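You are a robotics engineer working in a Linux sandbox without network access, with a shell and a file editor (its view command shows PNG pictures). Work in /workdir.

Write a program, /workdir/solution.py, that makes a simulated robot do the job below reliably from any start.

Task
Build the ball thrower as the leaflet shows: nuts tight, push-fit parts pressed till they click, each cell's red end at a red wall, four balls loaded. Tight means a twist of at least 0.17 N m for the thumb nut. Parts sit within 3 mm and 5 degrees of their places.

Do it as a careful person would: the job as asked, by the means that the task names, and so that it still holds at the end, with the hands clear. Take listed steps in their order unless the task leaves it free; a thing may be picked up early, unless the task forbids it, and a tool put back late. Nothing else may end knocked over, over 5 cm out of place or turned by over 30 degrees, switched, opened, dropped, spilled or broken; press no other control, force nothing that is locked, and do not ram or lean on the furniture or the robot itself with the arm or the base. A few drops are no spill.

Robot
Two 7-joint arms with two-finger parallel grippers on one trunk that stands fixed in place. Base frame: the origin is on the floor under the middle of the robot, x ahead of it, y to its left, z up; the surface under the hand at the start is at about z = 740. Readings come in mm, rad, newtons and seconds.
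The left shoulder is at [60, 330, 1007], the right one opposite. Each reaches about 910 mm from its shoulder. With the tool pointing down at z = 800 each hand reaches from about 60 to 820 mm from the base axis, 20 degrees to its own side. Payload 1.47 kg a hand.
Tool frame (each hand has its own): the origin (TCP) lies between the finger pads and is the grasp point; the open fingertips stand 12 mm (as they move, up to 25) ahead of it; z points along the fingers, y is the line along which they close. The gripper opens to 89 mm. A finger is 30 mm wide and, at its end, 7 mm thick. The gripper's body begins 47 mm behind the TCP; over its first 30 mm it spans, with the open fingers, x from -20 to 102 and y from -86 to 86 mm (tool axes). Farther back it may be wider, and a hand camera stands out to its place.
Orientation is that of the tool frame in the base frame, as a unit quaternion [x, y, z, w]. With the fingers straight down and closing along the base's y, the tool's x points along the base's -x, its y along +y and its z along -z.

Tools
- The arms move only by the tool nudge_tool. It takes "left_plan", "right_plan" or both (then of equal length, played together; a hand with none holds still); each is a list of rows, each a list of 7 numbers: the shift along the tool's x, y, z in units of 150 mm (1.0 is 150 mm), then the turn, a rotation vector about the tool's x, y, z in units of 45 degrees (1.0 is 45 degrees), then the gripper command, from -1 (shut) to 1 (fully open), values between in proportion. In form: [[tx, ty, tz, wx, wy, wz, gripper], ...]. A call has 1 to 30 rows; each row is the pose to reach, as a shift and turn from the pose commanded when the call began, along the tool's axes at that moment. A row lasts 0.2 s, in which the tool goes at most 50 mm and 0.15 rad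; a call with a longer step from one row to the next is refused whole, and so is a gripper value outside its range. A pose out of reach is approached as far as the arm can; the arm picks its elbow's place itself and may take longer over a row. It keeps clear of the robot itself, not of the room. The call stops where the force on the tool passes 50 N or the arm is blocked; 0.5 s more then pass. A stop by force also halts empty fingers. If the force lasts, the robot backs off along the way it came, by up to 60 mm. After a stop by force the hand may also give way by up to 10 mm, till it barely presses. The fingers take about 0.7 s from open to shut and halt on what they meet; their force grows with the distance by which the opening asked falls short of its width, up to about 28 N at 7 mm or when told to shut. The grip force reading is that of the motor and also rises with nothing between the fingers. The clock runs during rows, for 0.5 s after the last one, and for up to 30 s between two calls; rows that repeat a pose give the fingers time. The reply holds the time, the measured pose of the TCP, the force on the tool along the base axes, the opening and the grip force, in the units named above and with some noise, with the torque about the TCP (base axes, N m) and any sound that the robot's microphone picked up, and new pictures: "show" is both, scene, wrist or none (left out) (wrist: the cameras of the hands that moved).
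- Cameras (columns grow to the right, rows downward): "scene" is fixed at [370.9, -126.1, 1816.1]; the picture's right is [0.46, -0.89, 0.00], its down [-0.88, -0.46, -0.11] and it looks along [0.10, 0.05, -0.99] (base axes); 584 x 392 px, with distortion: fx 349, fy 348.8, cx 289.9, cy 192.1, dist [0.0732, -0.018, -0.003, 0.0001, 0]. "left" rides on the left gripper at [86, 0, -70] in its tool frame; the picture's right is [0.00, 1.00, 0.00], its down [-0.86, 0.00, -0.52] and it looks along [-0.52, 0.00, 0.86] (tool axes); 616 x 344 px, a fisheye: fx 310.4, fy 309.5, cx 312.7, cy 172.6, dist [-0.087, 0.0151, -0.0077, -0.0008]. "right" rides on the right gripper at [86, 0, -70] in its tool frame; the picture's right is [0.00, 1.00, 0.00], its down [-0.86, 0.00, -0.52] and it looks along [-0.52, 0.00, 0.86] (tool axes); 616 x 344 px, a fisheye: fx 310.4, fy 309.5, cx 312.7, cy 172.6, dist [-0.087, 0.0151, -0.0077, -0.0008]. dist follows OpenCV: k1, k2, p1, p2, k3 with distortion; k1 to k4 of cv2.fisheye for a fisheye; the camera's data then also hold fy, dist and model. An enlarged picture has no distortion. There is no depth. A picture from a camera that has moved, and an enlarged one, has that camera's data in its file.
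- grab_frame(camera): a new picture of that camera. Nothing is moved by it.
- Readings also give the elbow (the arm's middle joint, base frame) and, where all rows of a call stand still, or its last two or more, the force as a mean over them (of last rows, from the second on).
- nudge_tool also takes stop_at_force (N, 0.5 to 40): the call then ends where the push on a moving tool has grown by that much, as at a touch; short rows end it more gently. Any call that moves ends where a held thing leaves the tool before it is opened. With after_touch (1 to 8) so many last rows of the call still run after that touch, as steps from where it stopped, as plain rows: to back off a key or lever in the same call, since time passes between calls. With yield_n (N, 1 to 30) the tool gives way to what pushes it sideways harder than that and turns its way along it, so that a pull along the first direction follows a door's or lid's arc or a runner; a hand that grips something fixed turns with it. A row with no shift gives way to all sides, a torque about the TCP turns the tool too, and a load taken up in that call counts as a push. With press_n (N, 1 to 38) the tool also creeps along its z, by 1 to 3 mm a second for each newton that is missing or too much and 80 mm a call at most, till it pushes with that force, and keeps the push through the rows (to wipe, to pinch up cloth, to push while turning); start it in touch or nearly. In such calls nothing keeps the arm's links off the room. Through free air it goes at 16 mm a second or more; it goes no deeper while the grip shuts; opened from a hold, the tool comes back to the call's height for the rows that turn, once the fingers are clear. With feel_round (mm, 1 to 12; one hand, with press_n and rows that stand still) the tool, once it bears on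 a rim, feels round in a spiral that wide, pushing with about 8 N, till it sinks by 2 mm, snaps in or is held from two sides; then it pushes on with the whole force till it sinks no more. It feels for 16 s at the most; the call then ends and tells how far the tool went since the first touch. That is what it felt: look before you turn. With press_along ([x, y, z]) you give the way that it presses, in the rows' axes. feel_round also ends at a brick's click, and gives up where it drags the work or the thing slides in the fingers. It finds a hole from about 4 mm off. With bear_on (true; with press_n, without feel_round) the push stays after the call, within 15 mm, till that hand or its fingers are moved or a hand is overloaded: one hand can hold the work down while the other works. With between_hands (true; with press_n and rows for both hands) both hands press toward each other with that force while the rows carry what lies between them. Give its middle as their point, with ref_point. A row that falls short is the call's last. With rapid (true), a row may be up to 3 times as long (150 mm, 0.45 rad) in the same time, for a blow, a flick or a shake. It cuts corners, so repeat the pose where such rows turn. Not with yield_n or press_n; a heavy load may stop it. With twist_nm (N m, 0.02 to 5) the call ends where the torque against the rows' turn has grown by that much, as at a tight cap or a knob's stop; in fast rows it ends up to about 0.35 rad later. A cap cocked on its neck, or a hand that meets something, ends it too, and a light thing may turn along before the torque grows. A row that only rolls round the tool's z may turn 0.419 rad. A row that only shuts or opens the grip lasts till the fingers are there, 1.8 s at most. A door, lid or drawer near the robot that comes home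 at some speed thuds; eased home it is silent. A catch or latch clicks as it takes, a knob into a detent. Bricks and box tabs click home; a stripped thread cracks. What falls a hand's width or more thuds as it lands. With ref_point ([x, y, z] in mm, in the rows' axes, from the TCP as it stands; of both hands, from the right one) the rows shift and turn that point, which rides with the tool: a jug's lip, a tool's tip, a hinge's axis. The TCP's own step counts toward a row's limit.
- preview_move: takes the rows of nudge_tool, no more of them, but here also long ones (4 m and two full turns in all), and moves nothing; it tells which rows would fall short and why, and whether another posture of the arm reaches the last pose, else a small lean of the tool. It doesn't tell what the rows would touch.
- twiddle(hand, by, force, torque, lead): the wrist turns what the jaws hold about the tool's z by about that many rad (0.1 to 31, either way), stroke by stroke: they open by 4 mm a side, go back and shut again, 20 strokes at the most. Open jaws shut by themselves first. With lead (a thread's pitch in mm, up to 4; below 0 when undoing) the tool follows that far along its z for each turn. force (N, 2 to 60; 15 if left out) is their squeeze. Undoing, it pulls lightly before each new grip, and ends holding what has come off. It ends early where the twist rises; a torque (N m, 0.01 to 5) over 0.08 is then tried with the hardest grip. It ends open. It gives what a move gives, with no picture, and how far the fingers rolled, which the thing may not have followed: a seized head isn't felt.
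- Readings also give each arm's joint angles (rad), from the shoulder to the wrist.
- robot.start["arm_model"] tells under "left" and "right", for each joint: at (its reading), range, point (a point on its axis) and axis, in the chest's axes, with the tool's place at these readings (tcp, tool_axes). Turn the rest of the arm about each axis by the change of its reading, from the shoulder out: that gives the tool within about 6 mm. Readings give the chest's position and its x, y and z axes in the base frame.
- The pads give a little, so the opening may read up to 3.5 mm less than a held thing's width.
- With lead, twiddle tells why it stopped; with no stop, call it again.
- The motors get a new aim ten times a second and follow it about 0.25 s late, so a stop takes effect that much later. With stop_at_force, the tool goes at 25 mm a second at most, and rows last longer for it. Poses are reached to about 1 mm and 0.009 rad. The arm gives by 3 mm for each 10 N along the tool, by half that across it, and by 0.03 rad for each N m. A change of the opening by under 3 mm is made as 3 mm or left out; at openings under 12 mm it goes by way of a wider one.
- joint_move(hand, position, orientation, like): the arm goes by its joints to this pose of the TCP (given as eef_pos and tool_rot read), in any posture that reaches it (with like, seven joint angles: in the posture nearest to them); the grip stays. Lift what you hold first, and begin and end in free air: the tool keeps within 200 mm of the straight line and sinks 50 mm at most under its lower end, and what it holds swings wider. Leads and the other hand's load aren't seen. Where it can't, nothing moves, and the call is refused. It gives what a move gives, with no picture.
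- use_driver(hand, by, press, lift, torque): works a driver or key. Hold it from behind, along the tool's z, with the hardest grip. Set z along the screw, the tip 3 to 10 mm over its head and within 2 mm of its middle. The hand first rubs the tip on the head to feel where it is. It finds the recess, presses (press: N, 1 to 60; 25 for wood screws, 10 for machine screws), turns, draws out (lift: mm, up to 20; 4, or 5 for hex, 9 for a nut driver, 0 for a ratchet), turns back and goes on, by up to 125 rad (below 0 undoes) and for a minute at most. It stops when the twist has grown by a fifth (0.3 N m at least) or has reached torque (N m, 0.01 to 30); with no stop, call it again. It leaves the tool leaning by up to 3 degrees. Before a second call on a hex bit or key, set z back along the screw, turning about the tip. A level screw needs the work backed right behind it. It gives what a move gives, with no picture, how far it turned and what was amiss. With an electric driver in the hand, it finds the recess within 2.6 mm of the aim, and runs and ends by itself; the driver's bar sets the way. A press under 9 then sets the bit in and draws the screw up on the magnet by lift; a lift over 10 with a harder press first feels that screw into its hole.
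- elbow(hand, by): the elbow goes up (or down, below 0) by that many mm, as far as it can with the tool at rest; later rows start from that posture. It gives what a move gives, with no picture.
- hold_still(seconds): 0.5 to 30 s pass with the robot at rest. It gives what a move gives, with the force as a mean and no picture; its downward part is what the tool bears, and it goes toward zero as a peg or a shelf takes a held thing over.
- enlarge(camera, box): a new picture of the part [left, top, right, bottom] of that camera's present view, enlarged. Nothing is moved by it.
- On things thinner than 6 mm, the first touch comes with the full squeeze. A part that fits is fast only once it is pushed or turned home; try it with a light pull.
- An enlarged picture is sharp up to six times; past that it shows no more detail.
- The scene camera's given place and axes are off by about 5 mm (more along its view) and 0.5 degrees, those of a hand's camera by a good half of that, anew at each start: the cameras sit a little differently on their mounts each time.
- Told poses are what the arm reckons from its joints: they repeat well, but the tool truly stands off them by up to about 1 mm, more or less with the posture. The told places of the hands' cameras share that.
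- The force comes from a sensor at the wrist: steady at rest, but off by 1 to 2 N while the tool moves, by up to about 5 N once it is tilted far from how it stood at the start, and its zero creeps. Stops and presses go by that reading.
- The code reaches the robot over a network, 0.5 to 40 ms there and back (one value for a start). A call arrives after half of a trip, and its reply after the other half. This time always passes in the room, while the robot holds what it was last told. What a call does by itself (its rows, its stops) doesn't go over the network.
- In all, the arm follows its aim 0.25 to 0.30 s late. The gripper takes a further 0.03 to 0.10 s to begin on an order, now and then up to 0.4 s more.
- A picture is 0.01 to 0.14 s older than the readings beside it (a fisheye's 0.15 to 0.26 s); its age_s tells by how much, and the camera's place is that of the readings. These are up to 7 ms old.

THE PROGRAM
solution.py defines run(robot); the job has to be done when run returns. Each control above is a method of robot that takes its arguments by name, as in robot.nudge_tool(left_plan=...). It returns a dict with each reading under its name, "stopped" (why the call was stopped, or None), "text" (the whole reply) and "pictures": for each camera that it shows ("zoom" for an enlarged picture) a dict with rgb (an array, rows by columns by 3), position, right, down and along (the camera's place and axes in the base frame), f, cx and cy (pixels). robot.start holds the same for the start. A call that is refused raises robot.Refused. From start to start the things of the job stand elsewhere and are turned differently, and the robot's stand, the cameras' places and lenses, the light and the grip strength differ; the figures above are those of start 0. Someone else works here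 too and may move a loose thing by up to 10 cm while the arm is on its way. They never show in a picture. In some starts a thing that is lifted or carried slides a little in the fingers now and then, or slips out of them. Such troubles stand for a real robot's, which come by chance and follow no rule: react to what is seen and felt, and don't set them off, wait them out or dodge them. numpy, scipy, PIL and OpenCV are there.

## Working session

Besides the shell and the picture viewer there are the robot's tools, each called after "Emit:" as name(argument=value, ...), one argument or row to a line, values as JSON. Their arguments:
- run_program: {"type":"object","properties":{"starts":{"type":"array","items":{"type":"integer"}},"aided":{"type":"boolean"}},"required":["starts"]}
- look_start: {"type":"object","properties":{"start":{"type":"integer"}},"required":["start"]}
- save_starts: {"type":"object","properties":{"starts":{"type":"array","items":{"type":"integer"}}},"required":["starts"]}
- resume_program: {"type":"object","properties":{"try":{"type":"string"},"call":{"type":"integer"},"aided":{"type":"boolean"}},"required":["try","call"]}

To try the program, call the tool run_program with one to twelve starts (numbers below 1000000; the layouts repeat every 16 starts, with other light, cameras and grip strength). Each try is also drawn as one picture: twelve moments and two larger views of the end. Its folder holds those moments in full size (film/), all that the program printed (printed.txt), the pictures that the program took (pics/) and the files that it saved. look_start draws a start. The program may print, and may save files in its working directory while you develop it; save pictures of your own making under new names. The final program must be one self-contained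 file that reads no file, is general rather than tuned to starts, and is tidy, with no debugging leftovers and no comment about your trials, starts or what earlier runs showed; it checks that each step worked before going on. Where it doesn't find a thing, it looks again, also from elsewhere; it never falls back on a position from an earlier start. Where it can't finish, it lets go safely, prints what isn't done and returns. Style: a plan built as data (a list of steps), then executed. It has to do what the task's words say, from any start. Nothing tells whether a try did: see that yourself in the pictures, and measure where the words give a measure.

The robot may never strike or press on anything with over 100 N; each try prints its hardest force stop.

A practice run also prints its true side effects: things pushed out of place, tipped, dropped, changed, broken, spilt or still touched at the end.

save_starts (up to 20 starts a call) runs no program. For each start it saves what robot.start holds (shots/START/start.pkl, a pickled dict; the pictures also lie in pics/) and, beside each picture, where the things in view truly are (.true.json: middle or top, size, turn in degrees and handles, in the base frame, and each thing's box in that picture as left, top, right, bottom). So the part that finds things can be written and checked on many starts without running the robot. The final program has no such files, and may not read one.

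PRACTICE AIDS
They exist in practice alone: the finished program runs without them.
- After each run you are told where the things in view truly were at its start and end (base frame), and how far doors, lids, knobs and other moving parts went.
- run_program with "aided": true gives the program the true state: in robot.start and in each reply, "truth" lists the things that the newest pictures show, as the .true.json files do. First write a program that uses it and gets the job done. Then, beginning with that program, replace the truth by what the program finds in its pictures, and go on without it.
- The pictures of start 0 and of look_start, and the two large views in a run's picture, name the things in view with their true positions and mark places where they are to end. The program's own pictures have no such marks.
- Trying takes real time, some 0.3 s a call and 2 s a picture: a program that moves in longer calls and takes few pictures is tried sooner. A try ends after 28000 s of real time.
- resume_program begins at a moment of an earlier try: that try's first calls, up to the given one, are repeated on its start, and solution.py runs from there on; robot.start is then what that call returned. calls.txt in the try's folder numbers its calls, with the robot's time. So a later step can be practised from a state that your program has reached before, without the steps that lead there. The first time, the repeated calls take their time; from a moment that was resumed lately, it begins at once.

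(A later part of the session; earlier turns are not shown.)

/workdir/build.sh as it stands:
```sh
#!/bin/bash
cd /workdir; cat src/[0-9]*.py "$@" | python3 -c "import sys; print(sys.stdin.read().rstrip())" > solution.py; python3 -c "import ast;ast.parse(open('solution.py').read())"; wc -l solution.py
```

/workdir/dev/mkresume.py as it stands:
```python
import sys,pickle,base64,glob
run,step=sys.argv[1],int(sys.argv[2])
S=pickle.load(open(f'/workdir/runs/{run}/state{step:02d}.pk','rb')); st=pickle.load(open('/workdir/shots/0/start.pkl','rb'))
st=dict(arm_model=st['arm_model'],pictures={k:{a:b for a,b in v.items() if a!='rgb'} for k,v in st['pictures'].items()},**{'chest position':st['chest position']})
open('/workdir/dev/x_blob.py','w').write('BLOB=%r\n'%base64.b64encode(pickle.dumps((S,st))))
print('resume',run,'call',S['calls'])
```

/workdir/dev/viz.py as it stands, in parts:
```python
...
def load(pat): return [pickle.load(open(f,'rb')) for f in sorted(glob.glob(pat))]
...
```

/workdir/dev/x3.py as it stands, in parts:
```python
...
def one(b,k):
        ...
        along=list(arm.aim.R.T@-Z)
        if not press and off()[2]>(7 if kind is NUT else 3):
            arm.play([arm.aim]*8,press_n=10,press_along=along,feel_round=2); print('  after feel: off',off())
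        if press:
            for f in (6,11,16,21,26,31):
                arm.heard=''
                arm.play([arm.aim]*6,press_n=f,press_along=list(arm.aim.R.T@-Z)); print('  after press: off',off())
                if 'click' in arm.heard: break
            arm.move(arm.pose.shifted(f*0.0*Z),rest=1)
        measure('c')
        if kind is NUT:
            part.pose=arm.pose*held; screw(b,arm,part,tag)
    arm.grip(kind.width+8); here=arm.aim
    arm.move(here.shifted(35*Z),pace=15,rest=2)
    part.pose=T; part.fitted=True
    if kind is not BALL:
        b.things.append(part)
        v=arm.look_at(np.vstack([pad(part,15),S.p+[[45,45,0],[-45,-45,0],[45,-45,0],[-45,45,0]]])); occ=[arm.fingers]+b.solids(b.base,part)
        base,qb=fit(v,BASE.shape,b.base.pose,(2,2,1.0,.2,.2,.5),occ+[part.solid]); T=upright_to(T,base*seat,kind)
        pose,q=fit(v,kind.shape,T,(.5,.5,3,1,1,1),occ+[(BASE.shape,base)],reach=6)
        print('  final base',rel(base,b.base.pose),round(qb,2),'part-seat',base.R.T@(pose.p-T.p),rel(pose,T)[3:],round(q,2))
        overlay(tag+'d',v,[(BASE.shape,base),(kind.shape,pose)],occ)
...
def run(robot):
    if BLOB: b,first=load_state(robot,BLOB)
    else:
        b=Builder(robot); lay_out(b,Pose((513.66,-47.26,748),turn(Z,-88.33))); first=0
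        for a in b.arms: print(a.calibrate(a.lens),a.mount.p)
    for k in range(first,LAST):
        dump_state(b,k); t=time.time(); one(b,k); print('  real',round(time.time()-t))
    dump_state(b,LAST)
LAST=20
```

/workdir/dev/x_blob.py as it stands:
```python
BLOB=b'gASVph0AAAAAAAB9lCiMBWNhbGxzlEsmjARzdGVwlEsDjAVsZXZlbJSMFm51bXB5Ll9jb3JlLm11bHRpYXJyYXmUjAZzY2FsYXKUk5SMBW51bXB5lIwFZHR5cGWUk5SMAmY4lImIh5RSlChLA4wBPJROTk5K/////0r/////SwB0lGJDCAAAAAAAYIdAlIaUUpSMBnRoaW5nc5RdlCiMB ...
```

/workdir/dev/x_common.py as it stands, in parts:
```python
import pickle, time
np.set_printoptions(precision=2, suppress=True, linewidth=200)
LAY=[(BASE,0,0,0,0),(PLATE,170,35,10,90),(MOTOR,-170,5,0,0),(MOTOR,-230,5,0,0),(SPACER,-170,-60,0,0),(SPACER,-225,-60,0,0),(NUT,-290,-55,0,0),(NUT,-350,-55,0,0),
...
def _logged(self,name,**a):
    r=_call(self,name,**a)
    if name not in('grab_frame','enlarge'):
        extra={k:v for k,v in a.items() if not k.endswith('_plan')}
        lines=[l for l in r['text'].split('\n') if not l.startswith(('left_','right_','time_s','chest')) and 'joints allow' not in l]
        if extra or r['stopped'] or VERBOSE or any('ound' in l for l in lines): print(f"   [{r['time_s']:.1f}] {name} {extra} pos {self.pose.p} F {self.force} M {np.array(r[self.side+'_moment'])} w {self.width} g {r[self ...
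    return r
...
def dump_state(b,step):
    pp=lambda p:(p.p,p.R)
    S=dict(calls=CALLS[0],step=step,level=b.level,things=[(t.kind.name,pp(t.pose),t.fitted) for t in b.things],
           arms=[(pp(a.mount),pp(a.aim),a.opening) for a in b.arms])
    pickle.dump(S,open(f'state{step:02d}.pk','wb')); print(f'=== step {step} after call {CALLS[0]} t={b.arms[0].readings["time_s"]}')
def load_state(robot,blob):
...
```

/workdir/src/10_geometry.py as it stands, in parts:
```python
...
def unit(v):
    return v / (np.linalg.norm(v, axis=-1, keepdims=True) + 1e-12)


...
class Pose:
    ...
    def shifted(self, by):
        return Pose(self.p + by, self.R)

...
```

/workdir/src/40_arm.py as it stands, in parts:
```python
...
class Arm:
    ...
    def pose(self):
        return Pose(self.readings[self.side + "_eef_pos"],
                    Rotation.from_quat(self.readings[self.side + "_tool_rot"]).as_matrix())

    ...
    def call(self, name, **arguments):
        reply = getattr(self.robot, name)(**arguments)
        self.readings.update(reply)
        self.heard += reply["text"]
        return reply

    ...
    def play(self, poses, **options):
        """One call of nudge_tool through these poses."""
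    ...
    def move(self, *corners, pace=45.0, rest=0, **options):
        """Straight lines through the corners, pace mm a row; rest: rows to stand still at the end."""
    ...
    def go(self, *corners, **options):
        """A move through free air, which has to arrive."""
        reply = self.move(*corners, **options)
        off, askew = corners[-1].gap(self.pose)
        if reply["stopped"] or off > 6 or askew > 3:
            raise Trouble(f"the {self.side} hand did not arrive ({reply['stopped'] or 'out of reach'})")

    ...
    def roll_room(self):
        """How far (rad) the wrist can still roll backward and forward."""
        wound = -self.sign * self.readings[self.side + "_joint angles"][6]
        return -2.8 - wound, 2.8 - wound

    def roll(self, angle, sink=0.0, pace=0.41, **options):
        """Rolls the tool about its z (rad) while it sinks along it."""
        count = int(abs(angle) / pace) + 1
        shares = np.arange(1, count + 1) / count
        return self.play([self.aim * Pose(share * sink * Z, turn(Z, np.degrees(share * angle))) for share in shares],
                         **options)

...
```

Emit:
run_program(
  starts=[0,1,2,3],
)

```text
start 0: the program ran to its end; ended at 56 s after 20 calls; force stops 0; side effects: none; picture: runs/014_start0/film.png
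truly, at the start (base frame, mm): thrower base middle [514.0, -47.0, 781.0], turned -88.0 degrees; clamp plate middle [554.0, -216.0, 760.0], turned 2.0 degrees; motor middle [514.0, 123.0, 781.0], turned -88.0 degrees; spacer middle [449.0, 121.0, 764.0], turned -88.0 degrees; motor middle [512.0, 183.0, 781.0], turned -88.0 degrees; spacer middle [447.0, 176.0, 764.0], turned -88.0 degrees; practice ball middle [589.0, 276.0, 768.0], turned -88.0 degrees; practice ball middle [591.0, 206.0, 768.0], turned -88.0 degrees; practice ball middle [659.0, 278.0, 768.0], turned -88.0 degrees; practice ball middle [661.0, 208.0, 768.0], turned -88.0 degrees; thumb nut middle [450.0, 242.0, 755.0], turned -88.0 degrees; flywheel middle [676.0, -287.0, 759.0], turned -88.0 degrees; lithium cell middle [469.0, -378.0, 757.0], turned -88.0 degrees; thumb nut middle [449.0, 302.0, 755.0], turned -88.0 degrees; flywheel middle [679.0, -377.0, 759.0], turned -88.0 degrees; lithium cell middle [524.0, -377.0, 757.0], turned -88.0 degrees
truly, at the end (base frame, mm): thrower base middle [514.0, -47.0, 781.0], turned -88.0 degrees; clamp plate middle [554.0, -216.0, 760.0], turned 2.0 degrees; motor middle [514.0, 123.0, 781.0], turned -88.0 degrees; spacer middle [449.0, 121.0, 764.0], turned -88.0 degrees; motor middle [512.0, 183.0, 781.0], turned -88.0 degrees; spacer middle [447.0, 176.0, 764.0], turned -88.0 degrees; practice ball middle [589.0, 276.0, 768.0], turned -88.0 degrees; practice ball middle [591.0, 206.0, 768.0], turned -88.0 degrees; practice ball middle [659.0, 278.0, 768.0], turned -88.0 degrees; practice ball middle [661.0, 208.0, 768.0], turned -88.0 degrees; thumb nut middle [450.0, 242.0, 755.0], turned -88.0 degrees; flywheel middle [676.0, -287.0, 759.0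], turned -88.0 degrees; lithium cell middle [469.0, -378.0, 757.0], turned -88.0 degrees; thumb nut middle [449.0, 302.0, 755.0], turned -88.0 degrees; flywheel middle [679.0, -377.0, 759.0], turned -88.0 degrees; lithium cell middle [524.0, -377.0, 757.0], turned -88.0 degrees
, [0.0, 0.0, 1.0]]']
A              t 4.7 sw -2.4 el [ 113.9  279.9 1295. ] q [ 1.08  0.08 -0.48  1.97  0.04  1.1  -2.56] [460.3  49.9 960.6] 0
roll back      t 8.0 sw -3.5 el [ 112.1  276.  1295. ] q [ 1.25  0.09 -0.67  1.98  0.07  1.09  2.78] [459.9  49.6 959.9] -53
roll fwd       t 11.4 sw -1.9 el [ 115.   282.  1295.2] q [ 1.    0.08 -0.4   1.98  0.03  1.09 -2.78] [460.4  49.9 959.4] -13
roll back      t 14.8 sw -4.1 el [ 110.1  274.  1295.1] q [ 1.34  0.09 -0.76  1.98  0.07  1.09  2.78] [460.8  50.  959.1] -52
slow to 0      t 24.3 sw -1.6 el [ 116.1  282.9 1295.1] q [ 0.94  0.07 -0.34  1.98  0.03  1.09 -2.55] [460.   49.8 959.4] 0
   [25.2] elbow {'hand': 'left', 'by': 100} pos [459.9  49.7 959.5] F [0.3 0.5 0.2] M [-0.07  0.05  0.  ] w 88.8 g 0.0 | left hand out of reach, approached as far as the arm can: row 1
elbow+100      t 25.2 sw -1.6 el [ 116.1  282.9 1295.1] q [ 0.94  0.07 -0.34  1.98  0.03  1.09 -2.55] [459.9  49.7 959.5] 0
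slow to 120    t 29.0 sw -1.5 el [ 116.1  283.  1295.8] q [ 0.94  0.07 -0.34  1.98  0.03  1.09 -0.46] [459.9  49.4 960.1] 120
slow to 0      t 33.1 sw -1.1 el [ 117.   285.  1295.9] q [ 0.82  0.07 -0.22  1.98  0.02  1.09 -2.55] [460.1  50.1 960. ] 0
left           t 35.1 sw 7.8 el [  41.1  369.1 1301.9] q [ 0.56 -0.28 -0.45  2.33 -0.14  1.07 -2.95] [449.9 300.4 959.7] 0
far            t 37.9 sw 0.7 el [ 227.  318. 1253.] q [ 0.06  0.42  0.03  1.5  -0.02  1.22 -3.05] [649.9 280.  961. ] 0
right          t 41.3 sw 8.5 el [ 222.  185. 1210.] q [ 0.67  0.65  0.23  1.17 -0.14  1.34 -2.25] [ 500.2 -139.4  960.7] 0
A              t 43.7 sw 0.8 el [ 122.1  291.  1296. ] q [ 0.41  0.07  0.21  1.98 -0.01  1.09 -2.52] [460.1  49.3 960.1] 0
   [44.6] elbow {'hand': 'left', 'by': 100} pos [460.2  49.3 960.1] F [ 0.1  0.  -0.2] M [-0.01  0.    0.  ] w 88.8 g 0.0 | left hand out of reach, approached as far as the arm can: row 1
elbow+100      t 44.6 sw 0.8 el [ 122.1  291.  1296. ] q [ 0.41  0.07  0.21  1.98 -0.01  1.09 -2.52] [460.2  49.3 960.1] 0
pitch 40       t 46.2 sw 6.2 el [ 258.2  249.1 1212.9] q [ 0.35  0.63  0.16  1.23  0.24  1.9  -2.63] [460.6  48.7 960.2] 0
yaw90 pitch 40 t 49.2 sw -0.9 el [  89.   317.  1303.1] q [ 0.32 -0.07  0.07  2.29  0.92  0.86 -1.79] [459.2  50.4 959.3] 90
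yaw90 pitch -40 t 52.8 sw 5.6 el [ 196.   207.8 1241.9] q [ 0.66  0.49  0.23  1.48 -0.53  1.76 -0.61] [460.   50.3 958.9] 90
A              t 56.1 sw 1.7 el [ 122.8  294.9 1296. ] q [ 0.24  0.07  0.38  1.98 -0.03  1.09 -2.51] [460.1  50.8 959.7] 0

start 1: the program ran to its end; ended at 62 s after 22 calls; force stops 0; side effects: none; picture: runs/014_start1/film.png
truly, at the start (base frame, mm): thrower base middle [606.0, 25.0, 781.0], turned -90.0 degrees; clamp plate middle [642.0, -145.0, 760.0], turned 0.0 degrees; motor middle [610.0, 195.0, 781.0], turned -90.0 degrees; spacer middle [545.0, 195.0, 764.0], turned -90.0 degrees; motor middle [610.0, 255.0, 781.0], turned -90.0 degrees; spacer middle [545.0, 250.0, 764.0], turned -90.0 degrees; practice ball middle [689.0, 345.0, 768.0], turned -90.0 degrees; practice ball middle [690.0, 275.0, 768.0], turned -90.0 degrees; practice ball middle [759.0, 346.0, 768.0], turned -90.0 degrees; practice ball middle [760.0, 276.0, 768.0], turned -90.0 degrees; thumb nut middle [550.0, 315.0, 755.0], turned -90.0 degrees; flywheel middle [762.0, -219.0, 759.0], turned -90.0 degrees; lithium cell middle [552.0, -305.0, 757.0], turned -90.0 degrees; thumb nut middle [549.0, 375.0, 755.0], turned -90.0 degrees; flywheel middle [762.0, -309.0, 759.0], turned -90.0 degrees; lithium cell middle [607.0, -305.0, 757.0], turned -90.0 degrees
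truly, at the end (base frame, mm): thrower base middle [606.0, 25.0, 781.0], turned -90.0 degrees; clamp plate middle [642.0, -145.0, 760.0], turned 0.0 degrees; motor middle [610.0, 195.0, 781.0], turned -90.0 degrees; spacer middle [545.0, 195.0, 764.0], turned -90.0 degrees; motor middle [610.0, 255.0, 781.0], turned -90.0 degrees; spacer middle [545.0, 250.0, 764.0], turned -90.0 degrees; practice ball middle [689.0, 345.0, 768.0], turned -90.0 degrees; practice ball middle [690.0, 275.0, 768.0], turned -90.0 degrees; practice ball middle [759.0, 346.0, 768.0], turned -90.0 degrees; practice ball middle [760.0, 276.0, 768.0], turned -90.0 degrees; thumb nut middle [550.0, 315.0, 755.0], turned -90.0 degrees; flywheel middle [762.0, -219.0, 759.0], turned -90.0 degrees; lithium cell middle [552.0, -305.0, 757.0], turned -90.0 degrees; thumb nut middle [549.0, 375.0, 755.0], turned -90.0 degrees; flywheel middle [762.0, -309.0, 759.0], turned -90.0 degrees; lithium cell middle [607.0, -305.0, 757.0], turned -90.0 degrees
0.0], [0.0, 0.0, 1.0]]']
A              t 14.5 sw -1.2 el [ 116.9  283.9 1296.1] q [ 0.88  0.07 -0.28  1.98  0.02  1.1  -2.55] [460.   50.3 960.3] 0
roll back      t 17.8 sw -2.4 el [ 113.8  280.  1295.1] q [ 1.1   0.08 -0.5   1.98  0.04  1.09  2.8 ] [460.3  49.5 960.3] -53
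roll fwd       t 21.1 sw -0.7 el [ 117.9  285.9 1296.1] q [ 0.76  0.07 -0.15  1.98  0.02  1.09 -2.8 ] [459.9  50.1 958.8] -14
roll back      t 24.5 sw -0.9 el [ 118.   284.9 1295.9] q [ 0.81  0.07 -0.21  1.98  0.02  1.09  2.81] [460.2  50.3 958.8] -53
slow to 0      t 34.0 sw 0.1 el [ 119.   289.  1296.1] q [ 0.57  0.07  0.04  1.98 -0.    1.09 -2.53] [460.   49.9 960.1] 0
   [34.9] elbow {'hand': 'left', 'by': 100} pos [460.1  50.  960.1] F [0. 0. 0.] M [0.   0.01 0.  ] w 88.7 g 0.1 | left hand out of reach, approached as far as the arm can: row 1
elbow+100      t 34.9 sw 0.1 el [ 119.   289.  1296.1] q [ 0.57  0.07  0.04  1.98 -0.    1.09 -2.53] [460.1  50.  960.1] 0
slow to 120    t 39.0 sw 0.1 el [ 119.   289.  1296.1] q [ 0.6   0.07  0.01  1.98 -0.    1.09 -0.44] [460.3  50.2 959.9] 120
slow to 0      t 42.8 sw 0.5 el [ 120.8  290.  1296. ] q [ 0.51  0.07  0.1   1.98 -0.    1.09 -2.53] [459.9  49.8 959.9] 0
left           t 44.6 sw 3.0 el [  38.2  346.  1303. ] q [ 0.27 -0.26 -0.18  2.33 -0.05  1.07 -3.02] [449.5 300.6 960.5] 0
far            t 46.2 sw -0.2 el [ 228.3  315.  1252.1] q [ 0.09  0.42 -0.01  1.5  -0.    1.22 -3.06] [650.4 280.1 960.9] 0
right          t 48.8 sw 7.3 el [ 220.   182.9 1210.2] q [ 0.7   0.65  0.19  1.16 -0.12  1.34 -2.26] [ 500.6 -139.6  960.8] 0
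A              t 50.5 sw 0.8 el [ 121.   291.1 1295.9] q [ 0.44  0.07  0.17  1.98 -0.01  1.09 -2.52] [459.6  50.  959.2] 0
   [51.3] elbow {'hand': 'left', 'by': 100} pos [459.7  49.5 959.2] F [0.1 0.2 0. ] M [-0.04  0.02 -0.01] w 88.7 g 0.0 | left hand out of reach, approached as far as the arm can: row 1
elbow+100      t 51.3 sw 0.8 el [ 121.   291.1 1295.9] q [ 0.44  0.07  0.17  1.98 -0.02  1.09 -2.52] [459.7  49.5 959.2] 0
pitch 40       t 53.0 sw 5.4 el [ 256.   248.  1216.1] q [ 0.36  0.62  0.14  1.24  0.24  1.9  -2.64] [459.9  49.7 960.6] 0
yaw90 pitch 40 t 56.1 sw -0.9 el [  88.9  316.9 1303.1] q [ 0.34 -0.07  0.05  2.29  0.92  0.86 -1.78] [460.1  50.1 959.2] 90
yaw90 pitch -40 t 58.9 sw 5.4 el [ 196.1  206.9 1242.1] q [ 0.68  0.49  0.22  1.47 -0.52  1.76 -0.62] [459.7  49.4 959.7] 90
A              t 62.3 sw 1.6 el [ 123.2  293.8 1295.9] q [ 0.26  0.07  0.36  1.98 -0.03  1.09 -2.51] [460.3  50.5 959.8] 0

start 2: the program ran to its end; ended at 55 s after 20 calls; force stops 0; side effects: none; picture: runs/014_start2/film.png
truly, at the start (base frame, mm): thrower base middle [520.0, 28.0, 781.0], turned -91.0 degrees; clamp plate middle [550.0, -143.0, 760.0], turned -1.0 degrees; motor middle [529.0, 198.0, 781.0], turned -91.0 degrees; spacer middle [464.0, 200.0, 764.0], turned -91.0 degrees; motor middle [531.0, 258.0, 781.0], turned -91.0 degrees; spacer middle [466.0, 255.0, 764.0], turned -91.0 degrees; practice ball middle [613.0, 346.0, 768.0], turned -91.0 degrees; practice ball middle [611.0, 276.0, 768.0], turned -91.0 degrees; practice ball middle [683.0, 344.0, 768.0], turned -91.0 degrees; practice ball middle [681.0, 274.0, 768.0], turned -91.0 degrees; thumb nut middle [473.0, 320.0, 755.0], turned -91.0 degrees; flywheel middle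 [668.0, -221.0, 759.0], turned -91.0 degrees; lithium cell middle [456.0, -300.0, 757.0], turned -91.0 degrees; thumb nut middle [474.0, 380.0, 755.0], turned -91.0 degrees; flywheel middle [666.0, -311.0, 759.0], turned -91.0 degrees; lithium cell middle [511.0, -302.0, 757.0], turned -91.0 degrees
truly, at the end (base frame, mm): thrower base middle [520.0, 28.0, 781.0], turned -91.0 degrees; clamp plate middle [550.0, -143.0, 760.0], turned -1.0 degrees; motor middle [529.0, 198.0, 781.0], turned -91.0 degrees; spacer middle [464.0, 200.0, 764.0], turned -91.0 degrees; motor middle [531.0, 258.0, 781.0], turned -91.0 degrees; spacer middle [466.0, 255.0, 764.0], turned -91.0 degrees; practice ball middle [613.0, 346.0, 768.0], turned -91.0 degrees; practice ball middle [611.0, 276.0, 768.0], turned -91.0 degrees; practice ball middle [683.0, 344.0, 768.0], turned -91.0 degrees; practice ball middle [681.0, 274.0, 768.0], turned -91.0 degrees; thumb nut middle [473.0, 320.0, 755.0], turned -91.0 degrees; flywheel middle [668.0, -221.0, 759.0], turned -91.0 degrees; lithium cell middle [456.0, -300.0, 757.0], turned -91.0 degrees; thumb nut middle [474.0, 380.0, 755.0], turned -91.0 degrees; flywheel middle [666.0, -311.0, 759.0], turned -91.0 degrees; lithium cell middle [511.0, -302.0, 757.0], turned -91.0 degrees
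.0, 0.0], [0.0, 0.0, 1.0]]']
A              t 4.3 sw -0.7 el [ 117.9  285.9 1296. ] q [ 0.76  0.07 -0.15  1.98  0.01  1.1  -2.54] [459.5  50.1 959.9] 0
roll back      t 7.6 sw -0.8 el [ 117.  286. 1296.] q [ 0.81  0.07 -0.2   1.98  0.01  1.09  2.8 ] [460.1  50.6 960. ] -54
roll fwd       t 10.9 sw 0.2 el [ 119.9  289.  1296. ] q [ 0.55  0.07  0.07  1.98 -0.01  1.09 -2.8 ] [459.5  49.9 959.1] -16
roll back      t 14.3 sw -0.1 el [ 119.2  287.9 1296.1] q [ 0.64  0.07 -0.03  1.99  0.    1.09  2.8 ] [459.6  49.9 959. ] -54
slow to 0      t 23.7 sw 0.8 el [ 121.2  291.1 1296.1] q [ 0.43  0.07  0.18  1.98 -0.01  1.09 -2.52] [459.8  49.8 959.7] 0
   [24.5] elbow {'hand': 'left', 'by': 100} pos [459.8  49.9 959.7] F [0.1 0.4 0.1] M [-0.06  0.01  0.  ] w 88.8 g 0.0 | left hand out of reach, approached as far as the arm can: row 1
elbow+100      t 24.5 sw 0.8 el [ 121.2  291.1 1296.1] q [ 0.43  0.07  0.18  1.98 -0.01  1.09 -2.52] [459.8  49.9 959.7] 0
slow to 120    t 28.6 sw 0.5 el [ 121.   290.1 1296. ] q [ 0.48  0.07  0.14  1.98 -0.01  1.1  -0.42] [460.1  50.1 960.2] 120
slow to 0      t 32.8 sw 0.9 el [ 121.   291.9 1295.9] q [ 0.4   0.07  0.22  1.98 -0.02  1.09 -2.52] [460.3  50.2 960.2] 0
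left           t 34.5 sw 2.8 el [  38.   345.2 1303.9] q [ 0.26 -0.26 -0.17  2.33 -0.05  1.07 -3.03] [448.6 301.  958.8] 0
far            t 36.8 sw 0.0 el [ 226.9  316.1 1253. ] q [ 0.08  0.42  0.    1.5   0.    1.22 -3.05] [649.2 280.6 961.3] 0
right          t 39.5 sw 7.7 el [ 220.  184. 1211.] q [ 0.69  0.64  0.2   1.18 -0.13  1.33 -2.26] [ 498.5 -140.5  959.3] 0
A              t 41.8 sw 0.8 el [ 121.   291.  1295.9] q [ 0.44  0.07  0.18  1.98 -0.02  1.09 -2.52] [460.2  49.4 960. ] 0
   [42.6] elbow {'hand': 'left', 'by': 100} pos [460.3  49.5 960. ] F [0.1 0.1 0.1] M [-0.02  0.01  0.  ] w 88.8 g 0.0 | left hand out of reach, approached as far as the arm can: row 1
elbow+100      t 42.6 sw 0.8 el [ 121.   291.  1295.9] q [ 0.44  0.07  0.18  1.98 -0.02  1.09 -2.52] [460.3  49.5 960. ] 0
pitch 40       t 44.4 sw 5.4 el [ 256.1  248.1 1216.1] q [ 0.36  0.62  0.13  1.25  0.25  1.9  -2.64] [459.6  49.3 960.1] 0
yaw90 pitch 40 t 48.1 sw -0.7 el [  90.1  317.3 1303.1] q [ 0.34 -0.07  0.04  2.28  0.91  0.86 -1.78] [459.7  50.1 959.3] 90
yaw90 pitch -40 t 51.4 sw 4.8 el [ 194.9  205.8 1242. ] q [ 0.68  0.49  0.21  1.47 -0.52  1.76 -0.62] [460.2  50.3 959. ] 90
A              t 54.9 sw 1.4 el [ 122.1  294.1 1296.2] q [ 0.26  0.07  0.35  1.99 -0.02  1.09 -2.51] [460.   51.  959.3] 0

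start 3: the program ran to its end; ended at 56 s after 20 calls; force stops 0; side effects: none; picture: runs/014_start3/film.png
truly, at the start (base frame, mm): thrower base middle [541.0, -1.0, 781.0], turned -97.0 degrees; clamp plate middle [556.0, -174.0, 760.0], turned -7.0 degrees; motor middle [566.0, 167.0, 781.0], turned -97.0 degrees; spacer middle [502.0, 175.0, 764.0], turned -97.0 degrees; motor middle [573.0, 227.0, 781.0], turned -97.0 degrees; spacer middle [508.0, 229.0, 764.0], turned -97.0 degrees; practice ball middle [663.0, 307.0, 768.0], turned -97.0 degrees; practice ball middle [655.0, 237.0, 768.0], turned -97.0 degrees; practice ball middle [733.0, 298.0, 768.0], turned -97.0 degrees; practice ball middle [724.0, 229.0, 768.0], turned -97.0 degrees; thumb nut middle [521.0, 293.0, 755.0], turned -97.0 degrees; flywheel middle [666.0, -263.0, 759.0], turned -97.0 degrees; lithium cell middle [448.0, -322.0, 757.0], turned -97.0 degrees; thumb nut middle [528.0, 353.0, 755.0], turned -97.0 degrees; flywheel middle [655.0, -352.0, 759.0], turned -97.0 degrees; lithium cell middle [502.0, -329.0, 757.0], turned -97.0 degrees
truly, at the end (base frame, mm): thrower base middle [541.0, -1.0, 781.0], turned -97.0 degrees; clamp plate middle [556.0, -174.0, 760.0], turned -7.0 degrees; motor middle [566.0, 167.0, 781.0], turned -97.0 degrees; spacer middle [502.0, 175.0, 764.0], turned -97.0 degrees; motor middle [573.0, 227.0, 781.0], turned -97.0 degrees; spacer middle [508.0, 229.0, 764.0], turned -97.0 degrees; practice ball middle [663.0, 307.0, 768.0], turned -97.0 degrees; practice ball middle [655.0, 237.0, 768.0], turned -97.0 degrees; practice ball middle [733.0, 298.0, 768.0], turned -97.0 degrees; practice ball middle [724.0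, 229.0, 768.0], turned -97.0 degrees; thumb nut middle [521.0, 293.0, 755.0], turned -97.0 degrees; flywheel middle [666.0, -263.0, 759.0], turned -97.0 degrees; lithium cell middle [448.0, -322.0, 757.0], turned -97.0 degrees; thumb nut middle [528.0, 353.0, 755.0], turned -97.0 degrees; flywheel middle [655.0, -352.0, 759.0], turned -97.0 degrees; lithium cell middle [502.0, -329.0, 757.0], turned -97.0 degrees
], [0.0, 0.0, 1.0]]']
A              t 4.2 sw -0.7 el [ 119.   285.  1295.2] q [ 0.76  0.07 -0.15  1.98  0.01  1.1  -2.54] [460.4  50.  960. ] 0
roll back      t 7.7 sw -1.0 el [ 117.   285.  1295.9] q [ 0.81  0.07 -0.2   1.98  0.01  1.09  2.8 ] [460.2  50.1 959.9] -54
roll fwd       t 11.1 sw 0.1 el [ 120.   288.9 1296. ] q [ 0.55  0.07  0.06  1.98 -0.01  1.09 -2.79] [460.4  50.4 958.7] -15
roll back      t 14.4 sw -0.1 el [ 119.1  288.  1296.1] q [ 0.65  0.07 -0.04  1.98  0.    1.09  2.8 ] [460.3  50.1 958.5] -54
slow to 0      t 24.0 sw 0.7 el [ 121.1  290.8 1296.1] q [ 0.44  0.07  0.18  1.98 -0.01  1.09 -2.52] [459.2  50.1 960.4] 0
   [24.8] elbow {'hand': 'left', 'by': 100} pos [459.3  50.  960.3] F [ 0.   0.4 -0.2] M [-0.06  0.    0.01] w 88.8 g 0.2 | left hand out of reach, approached as far as the arm can: row 1
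elbow+100      t 24.8 sw 0.7 el [ 121.1  290.8 1296.1] q [ 0.44  0.07  0.18  1.98 -0.01  1.09 -2.52] [459.3  50.  960.3] 0
slow to 120    t 29.0 sw 0.7 el [ 122.   290.  1295.1] q [ 0.48  0.07  0.13  1.98 -0.01  1.1  -0.42] [459.9  49.4 960.1] 120
slow to 0      t 33.1 sw 1.1 el [ 122.   292.1 1295.8] q [ 0.4   0.07  0.22  1.98 -0.02  1.09 -2.52] [460.   49.8 960. ] 0
left           t 34.9 sw 2.8 el [  37.9  345.1 1303.1] q [ 0.26 -0.26 -0.18  2.33 -0.05  1.07 -3.03] [449.9 300.6 959.6] 0
far            t 37.3 sw 2.2 el [ 228.1  322.9 1253.1] q [ 0.02  0.42  0.08  1.5  -0.04  1.22 -3.03] [650.4 280.  960.7] 0
right          t 40.6 sw 10.2 el [ 225.  188. 1210.] q [ 0.65  0.65  0.27  1.17 -0.17  1.34 -2.24] [ 500.  -139.6  960.3] 0
A              t 43.0 sw 1.1 el [ 122.1  292.  1296.1] q [ 0.36  0.07  0.26  1.98 -0.02  1.09 -2.52] [459.4  49.7 960. ] 0
   [43.8] elbow {'hand': 'left', 'by': 100} pos [459.5  49.7 959.9] F [ 0.2 -0.3 -0.4] M [0.05 0.03 0.01] w 88.8 g 0.1 | left hand out of reach, approached as far as the arm can: row 1
elbow+100      t 43.8 sw 1.1 el [ 122.1  292.  1296.1] q [ 0.36  0.07  0.26  1.98 -0.02  1.09 -2.52] [459.5  49.7 959.9] 0
pitch 40       t 45.7 sw 7.8 el [ 260.   254.1 1214. ] q [ 0.31  0.62  0.21  1.25  0.21  1.89 -2.62] [459.4  50.9 959. ] 0
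yaw90 pitch 40 t 48.6 sw -1.2 el [  88.   315.9 1303. ] q [ 0.26 -0.07  0.12  2.28  0.91  0.87 -1.78] [459.4  49.9 960.1] 90
yaw90 pitch -40 t 52.0 sw 6.9 el [ 200.   210.1 1241. ] q [ 0.63  0.5   0.28  1.47 -0.55  1.78 -0.6 ] [459.9  51.  959.5] 90
A              t 56.1 sw 1.9 el [ 124.2  294.8 1296. ] q [ 0.19  0.07  0.44  1.98 -0.03  1.09 -2.51] [459.3  49.3 959.8] 0
```

```bash
cd /workdir; ls runs; cat runs/014_start0/printed.txt runs/015_start1/printed.txt | cut -c1-200
```

```text
002_start0
003_start0
004_start0
005_start0
006_start0
007_start0
008_start0
009_start0
010_start0
011_start0
012_start0
013_start16
014_start0
014_start1
014_start2
014_start3
start          t 0.0 sw 12.9 el [  38.   412.1 1292. ] q [ 1.07 -0.45 -0.4   2.1  -0.17  1.46 -2.42] [ 365.1  141.1 1083.6] 0
   [3.1] elbow {'hand': 'left', 'by': 100} pos [ 365.1  141.2 1083.6] F [-0.1  0.   0. ] M [-0.01 -0.01  0.  ] w 88.8 g 0.0 | left hand out of reach, approached as far as the arm can: row 1
elbow+100      t 3.1 sw 12.9 el [  38.   412.1 1292. ] q [ 1.07 -0.45 -0.4   2.1  -0.17  1.46 -2.42] [ 365.1  141.2 1083.6] 0
['right_elbow: [-37.0, -508.0, 1224.9]', 'chest position: [-0.0, 0.2, 1007.0]', 'chest axes: [[1.0, 0.0, 0.0], [0.0, 1.0, 0.0], [0.0, 0.0, 1.0]]']
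A              t 4.7 sw -2.4 el [ 113.9  279.9 1295. ] q [ 1.08  0.08 -0.48  1.97  0.04  1.1  -2.56] [460.3  49.9 960.6] 0
roll back      t 8.0 sw -3.5 el [ 112.1  276.  1295. ] q [ 1.25  0.09 -0.67  1.98  0.07  1.09  2.78] [459.9  49.6 959.9] -53
roll fwd       t 11.4 sw -1.9 el [ 115.   282.  1295.2] q [ 1.    0.08 -0.4   1.98  0.03  1.09 -2.78] [460.4  49.9 959.4] -13
roll back      t 14.8 sw -4.1 el [ 110.1  274.  1295.1] q [ 1.34  0.09 -0.76  1.98  0.07  1.09  2.78] [460.8  50.  959.1] -52
slow to 0      t 24.3 sw -1.6 el [ 116.1  282.9 1295.1] q [ 0.94  0.07 -0.34  1.98  0.03  1.09 -2.55] [460.   49.8 959.4] 0
   [25.2] elbow {'hand': 'left', 'by': 100} pos [459.9  49.7 959.5] F [0.3 0.5 0.2] M [-0.07  0.05  0.  ] w 88.8 g 0.0 | left hand out of reach, approached as far as the arm can: row 1
elbow+100      t 25.2 sw -1.6 el [ 116.1  282.9 1295.1] q [ 0.94  0.07 -0.34  1.98  0.03  1.09 -2.55] [459.9  49.7 959.5] 0
slow to 120    t 29.0 sw -1.5 el [ 116.1  283.  1295.8] q [ 0.94  0.07 -0.34  1.98  0.03  1.09 -0.46] [459.9  49.4 960.1] 120
slow to 0      t 33.1 sw -1.1 el [ 117.   285.  1295.9] q [ 0.82  0.07 -0.22  1.98  0.02  1.09 -2.55] [460.1  50.1 960. ] 0
left           t 35.1 sw 7.8 el [  41.1  369.1 1301.9] q [ 0.56 -0.28 -0.45  2.33 -0.14  1.07 -2.95] [449.9 300.4 959.7] 0
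far            t 37.9 sw 0.7 el [ 227.  318. 1253.] q [ 0.06  0.42  0.03  1.5  -0.02  1.22 -3.05] [649.9 280.  961. ] 0
right          t 41.3 sw 8.5 el [ 222.  185. 1210.] q [ 0.67  0.65  0.23  1.17 -0.14  1.34 -2.25] [ 500.2 -139.4  960.7] 0
A              t 43.7 sw 0.8 el [ 122.1  291.  1296. ] q [ 0.41  0.07  0.21  1.98 -0.01  1.09 -2.52] [460.1  49.3 960.1] 0
   [44.6] elbow {'hand': 'left', 'by': 100} pos [460.2  49.3 960.1] F [ 0.1  0.  -0.2] M [-0.01  0.    0.  ] w 88.8 g 0.0 | left hand out of reach, approached as far as the arm can: row 1
elbow+100      t 44.6 sw 0.8 el [ 122.1  291.  1296. ] q [ 0.41  0.07  0.21  1.98 -0.01  1.09 -2.52] [460.2  49.3 960.1] 0
pitch 40       t 46.2 sw 6.2 el [ 258.2  249.1 1212.9] q [ 0.35  0.63  0.16  1.23  0.24  1.9  -2.63] [460.6  48.7 960.2] 0
yaw90 pitch 40 t 49.2 sw -0.9 el [  89.   317.  1303.1] q [ 0.32 -0.07  0.07  2.29  0.92  0.86 -1.79] [459.2  50.4 959.3] 90
yaw90 pitch -40 t 52.8 sw 5.6 el [ 196.   207.8 1241.9] q [ 0.66  0.49  0.23  1.48 -0.53  1.76 -0.61] [460.   50.3 958.9] 90
A              t 56.1 sw 1.7 el [ 122.8  294.9 1296. ] q [ 0.24  0.07  0.38  1.98 -0.03  1.09 -2.51] [460.1  50.8 959.7] 0cat: runs/015_start1/printed.txt: No such file or directory
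```

```bash
cd /workdir && python3 - <<'E'
s=open('dev/x_common.py').read()
s=s.replace("np.set_printoptions(","""_log=open('log.txt','w')
def print(*a): _log.write(' '.join(str(x) for x in a)+'\\n'); _log.flush()
def swivel(arm):
    t=arm.pose; w=t.p-247*t.R[:,2]-arm.shoulder; e=np.array(arm.readings[arm.side+'_elbow'])-arm.shoulder
    u=unit(w); up=unit(Z-u*u[2]); side=np.cross(up,u)*arm.sign
    return np.degrees(np.arctan2(e@side,e@up))
def posture(arm): return f"{arm.side} sw {swivel(arm):.1f} el {np.array(arm.readings[arm.side+'_elbow'])} q {np.array(arm.readings[arm.side+'_joint angles'])}"
np.set_printoptions(""",1)
s=s.replace("""t={b.arms[0].readings["time_s"]}')""","""t={b.arms[0].readings["time_s"]}',*[posture(a) for a in b.arms])""")
s=s.replace("extra={k:v for k,v in a.items() if not k.endswith('_plan')}","extra={k:v for k,v in a.items() if not k.endswith('_plan') and k!='press_along'}")
s=s.replace("' / '.join(lines)[:400])","' / '.join(lines).replace('the force on the tool changed by as much as was asked; the commanded pose now lies on the row\\'s line, as far along as the tool got','touch')[:400])")
open('dev/x_common.py','w').write(s)
s=open('dev/x3.py').read()
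s=s.replace("""    for k in range(first,LAST):
""","""    a=b.arms[0]; print(posture(a))
    if BLOB and first==7:
        a.go(a.aim.shifted(80*Z)); print(posture(a))
        for by in (10,20,40,40):
            a.call('elbow',hand='left',by=by); print(posture(a))
        a.aim=a.pose; a.roll(a.roll_room()[1]-1); print(posture(a))
    for k in range(first,LAST):
""")
s=s.replace("            arm.move(arm.pose.shifted(f*0.0*Z),rest=1)\n","            arm.play([arm.aim]*5,press_n=1,press_along=list(arm.aim.R.T@-Z)); print('  relaxed: off',off())\n")
s=s.replace("    arm.move(here.shifted(35*Z),pace=15,rest=2)","    print('  opened: off',off()); arm.move(here.shifted(35*Z),pace=15,rest=2)")
open('dev/x3.py','w').write(s)
E
python3 dev/mkresume.py 013_start16 7 && ./build.sh dev/x_common.py dev/x_blob.py dev/x3.py
```

```text
resume 013_start16 call 211
972 solution.py
```

Emit:
resume_program(
  try="013_start16",
  call=211,
)

```text
start 16: the program crashed; ended at 360 s after 7 calls; force stops 0; side effects: none; picture: runs/015_start16/film.png
truly, at the start (base frame, mm): thrower base middle [514.0, -47.0, 781.0], turned -88.0 degrees; clamp plate middle [554.0, -216.0, 760.0], turned 2.0 degrees; motor middle [514.0, 123.0, 781.0], turned -88.0 degrees; spacer middle [449.0, 121.0, 764.0], turned -88.0 degrees; motor middle [512.0, 183.0, 781.0], turned -88.0 degrees; spacer middle [447.0, 176.0, 764.0], turned -88.0 degrees; practice ball middle [589.0, 276.0, 768.0], turned -88.0 degrees; practice ball middle [591.0, 206.0, 768.0], turned -88.0 degrees; practice ball middle [659.0, 278.0, 768.0], turned -88.0 degrees; practice ball middle [661.0, 208.0, 768.0], turned -88.0 degrees; thumb nut middle [450.0, 242.0, 755.0], turned -88.0 degrees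; flywheel middle [676.0, -287.0, 759.0], turned -88.0 degrees; lithium cell middle [469.0, -378.0, 757.0], turned -88.0 degrees; thumb nut middle [449.0, 302.0, 755.0], turned -88.0 degrees; flywheel middle [679.0, -377.0, 759.0], turned -88.0 degrees; lithium cell middle [524.0, -377.0, 757.0], turned -88.0 degrees
truly, at the end (base frame, mm): thrower base middle [513.0, -43.0, 781.0], turned -89.0 degrees; clamp plate middle [464.0, -43.0, 800.0], turned 91.0 degrees; motor middle [464.0, -91.0, 799.0], turned -120.0 degrees; spacer middle [464.0, -139.0, 782.0], turned -118.0 degrees; motor middle [464.0, 4.0, 799.0], turned -90.0 degrees; spacer middle [463.0, 52.0, 782.0], turned -104.0 degrees; practice ball middle [589.0, 276.0, 768.0], turned -88.0 degrees; practice ball middle [591.0, 206.0, 768.0], turned -88.0 degrees; practice ball middle [659.0, 278.0, 768.0], turned -88.0 degrees; practice ball middle [661.0, 208.0, 768.0], turned -88.0 degrees; thumb nut middle [464.0, -140.0, 810.0], turned 172.0 degrees; flywheel middle [676.0, -287.0, 759.0], turned -88.0 degrees; lithium cell middle [469.0, -378.0, 757.0], turned -88.0 degrees; thumb nut middle [463.0, 52.0, 810.0], turned -162.0 degrees; flywheel middle [679.0, -377.0, 759.0], turned -88.0 degrees; lithium cell middle [524.0, -377.0, 757.0], turned -88.0 degrees
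Traceback (most recent call last):
  File "solution.py", line 970, in run
    dump_state(b,k); t=time.time(); one(b,k); print('  real',round(time.time()-t))
                                    ~~~^^^^^
  File "solution.py", line 902, in one
    b.travel(arm,tool.shifted(rise*Z))
    ~~~~~~~~^^^^^^^^^^^^^^^^^^^^^^^^^^
  File "solution.py", line 744, in travel
    self.park(self.arms[arm.sign > 0])
    ~~~~~~~~~^^^^^^^^^^^^^^^^^^^^^^^^^
  File "solution.py", line 739, in park
    self.travel(arm, goal, alone=False)
    ~~~~~~~~~~~^^^^^^^^^^^^^^^^^^^^^^^^
  File "solution.py", line 761, in travel
    arm.go(*rise, *arm.sweep(first, last), *fall, rest=rest)
    ~~~~~~^^^^^^^^^^^^^^^^^^^^^^^^^^^^^^^^^^^^^^^^^^^^^^^^^^
  File "solution.py", line 619, in go
    raise Trouble(f"the {self.side} hand did not arrive ({reply['stopped'] or 'out of reach'})")
<run_path>.Trouble: the left hand did not arrive (stopped in row 6 (left hand): the arm was blocked (forearm on something outside); the commanded pose is now the measured one)
```

```bash
cd /workdir; cut -c1-220 runs/015_start16/log.txt
```

```text
left sw 43.2 el [ 253.9  404.8 1220. ] q [ 2.52 -0.73 -1.74  2.06 -0.82  1.11  0.95]
left sw 42.0 el [ 232.1  408.1 1236.9] q [ 2.43 -0.67 -1.56  1.96 -0.7   1.27  0.89]
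   [351.7] elbow {'hand': 'left', 'by': 10} pos [461.9  52.2 947.3] F [-0.1  0.1  0.4] M [-0.01 -0.01  0.01] w 33.2 g 0.0 | 
left sw 38.6 el [ 223.1  401.  1246. ] q [ 2.44 -0.62 -1.59  1.96 -0.66  1.25  0.86]
   [352.7] elbow {'hand': 'left', 'by': 20} pos [461.9  52.2 947.3] F [ 0.1 -0.5  0.2] M [0.06 0.01 0.01] w 33.2 g 0.1 | 
left sw 28.8 el [ 196.8  377.1 1267. ] q [ 2.44 -0.46 -1.67  1.98 -0.51  1.17  0.76]
   [354.0] elbow {'hand': 'left', 'by': 40} pos [462.3  51.8 947.7] F [-0.1 -0.2  0.6] M [0.02 0.   0.01] w 33.2 g 0.1 | 
left sw 8.5 el [ 144.   315.1 1292.2] q [ 2.76 -0.16 -2.11  2.   -0.16  1.07  0.5 ]
   [354.9] elbow {'hand': 'left', 'by': 40} pos [462.2  51.9 947.2] F [-0.2 -0.2  0.4] M [ 0.02 -0.03  0.01] w 33.2 g 0.0 | left hand out of reach, approached as far as the arm can: row 1
left sw 8.5 el [ 144.   315.1 1292.2] q [ 2.76 -0.16 -2.11  2.   -0.16  1.07  0.5 ]
left sw 29.8 el [ 199.9  378.9 1265. ] q [ 2.44 -0.48 -1.66  1.98 -0.52  1.17 -1.54]
=== step 7 after call 217 t=356.6 left sw 29.8 el [ 199.9  378.9 1265. ] q [ 2.44 -0.48 -1.66  1.98 -0.52  1.17 -1.54] right sw 18.2 el [ -65.  -421.1 1261.1] q [ 0.5  -0.71 -0.39  2.51 -0.26  1.32 -2.09]
flywheel right cost 3.565845749457676 lean 0.00011459665254114654
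   [360.2] nudge_tool {} pos [392.3 183.6 979.4] F [0.  0.1 0.7] M [0.01 0.   0.01] w 33.2 g 0.0 | the left forearm leant on something, up to 52 N / hardest press of base, trunk or arm so far: 51 N / stops so far: 1 / st
```

```bash
cd /workdir && cat dev/reach.py; grep -n "def \|class " dev/lib0.py; python3 - <<'E'
import pickle,numpy as np
np.set_printoptions(precision=3,suppress=True)
d=pickle.load(open('shots/0/start.pkl','rb'))
for s in ('left','right'):
  for k,v in d['arm_model'][s].items(): print(s,k,np.array(v).tolist())
E
```

```text
from colours import *
np.set_printoptions(precision=0,suppress=True,linewidth=250)
S={'L':np.array([60,330.]),'R':np.array([60,-330.])}
pts=dict(studR=(96,-50),studL=(-96,-50),cupR=(47.5,-50),cupL=(-47.5,-50),cell16=(-78,16),cell56=(-78,56),board=(78,38),servo=(0,61.5),feed=(0,6),tube=(-86,164),ball=(-250,155),wheel=(245,155),wheel2=(335,155),feedp=(-175,84.5))
print('   base           ',' '.join(k.rjust(8) for k in pts))
for i in range(16):
    O=truth(i)[0][1]; d=pickle.load(open(f'/workdir/shots/{i}/start.pkl','rb'))
    print('%2d %4.0f %4.0f %5.1f'%(i,*O.p[:2],O.heading),' '.join('%3.0f/%3.0f '%tuple(np.linalg.norm(O((*p,0))[:2]-S[s]) for s in 'LR') for p in pts.values()), d['pictures']['scene']['position'], d['left_eef_pos'], d['right_eef_pos'])
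5:def down(yaw_deg=0.0, pitch=0.0):
9:class Rig:
10:    def __init__(s, robot):
12:    def pose(s, h):
14:    def go(s, h, p, R=None, grip=None, step=45, **kw):
24:    def save(s, pic, name):
26:    def snap(s, cam, name):
28:    def zoom(s, cam, box, name):
32:def project(pic, P):
40:def viewpose(P, yaw, pitch, dist):
43:def shoot(g, h, P, name, pts, half=60):
50:def goyaw(g,h,p,yaw,pitch):
left at [1.07111, -0.44506, -0.4009, 2.09614, -0.17104, 1.46206, -2.41728]
left range [[-3.05433, 3.05433], [-2.02458, 2.05949], [-3.05433, 3.05433], [-0.05236, 3.15905], [-3.05433, 3.05433], [-1.65806, 3.10669], [-3.05433, 3.05433]]
left point [[60.0, 330.0, 0.0], [60.0, 330.0, 0.0], [-0.4, 440.7, 264.5], [38.4, 412.2, 285.3], [308.3, 190.9, 323.6], [308.3, 190.9, 323.6], [365.2, 140.7, 226.5]]
left axis [[0.0, 0.0, -1.0], [0.8777, 0.4791, 0.0], [0.2063, -0.3779, -0.9026], [0.6393, 0.7504, -0.168], [-0.7443, 0.6587, 0.1097], [0.6628, 0.7488, 0.0011], [0.0001, -0.0016, 1.0]]
left slides [False, False, False, False, False, False, False]
left tcp [365.2, 140.9, 76.7]
left tool_axes [[-1.0, 0.0004, 0.0001], [0.0004, 1.0, 0.0016], [-0.0001, 0.0016, -1.0]]
right at [1.40447, -0.5435, -0.8025, 2.04849, -0.38153, 1.4954, -2.43072]
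right range [[-3.05433, 3.05433], [-2.02458, 2.05949], [-3.05433, 3.05433], [-0.05236, 3.15905], [-3.05433, 3.05433], [-1.65806, 3.10669], [-3.05433, 3.05433]]
right point [[60.0, -330.0, 0.0], [60.0, -330.0, 0.0], [34.9, -479.4, 250.8], [77.3, -454.9, 269.6], [359.3, -250.9, 315.9], [359.3, -250.9, 315.9], [417.0, -201.2, 219.0]]
right axis [[0.0, 0.0, 1.0], [-0.9862, 0.1656, 0.0], [-0.0856, -0.51, 0.8559], [-0.5834, 0.7221, 0.3719], [0.7566, 0.6496, -0.0744], [-0.6514, 0.7588, 0.0006], [0.0004, 0.0012, -1.0]]
right slides [False, False, False, False, False, False, False]
right tcp [417.1, -201.1, 69.2]
right tool_axes [[-1.0, 0.0016, -0.0004], [0.0016, 1.0, 0.0012], [0.0004, 0.0012, -1.0]]
```

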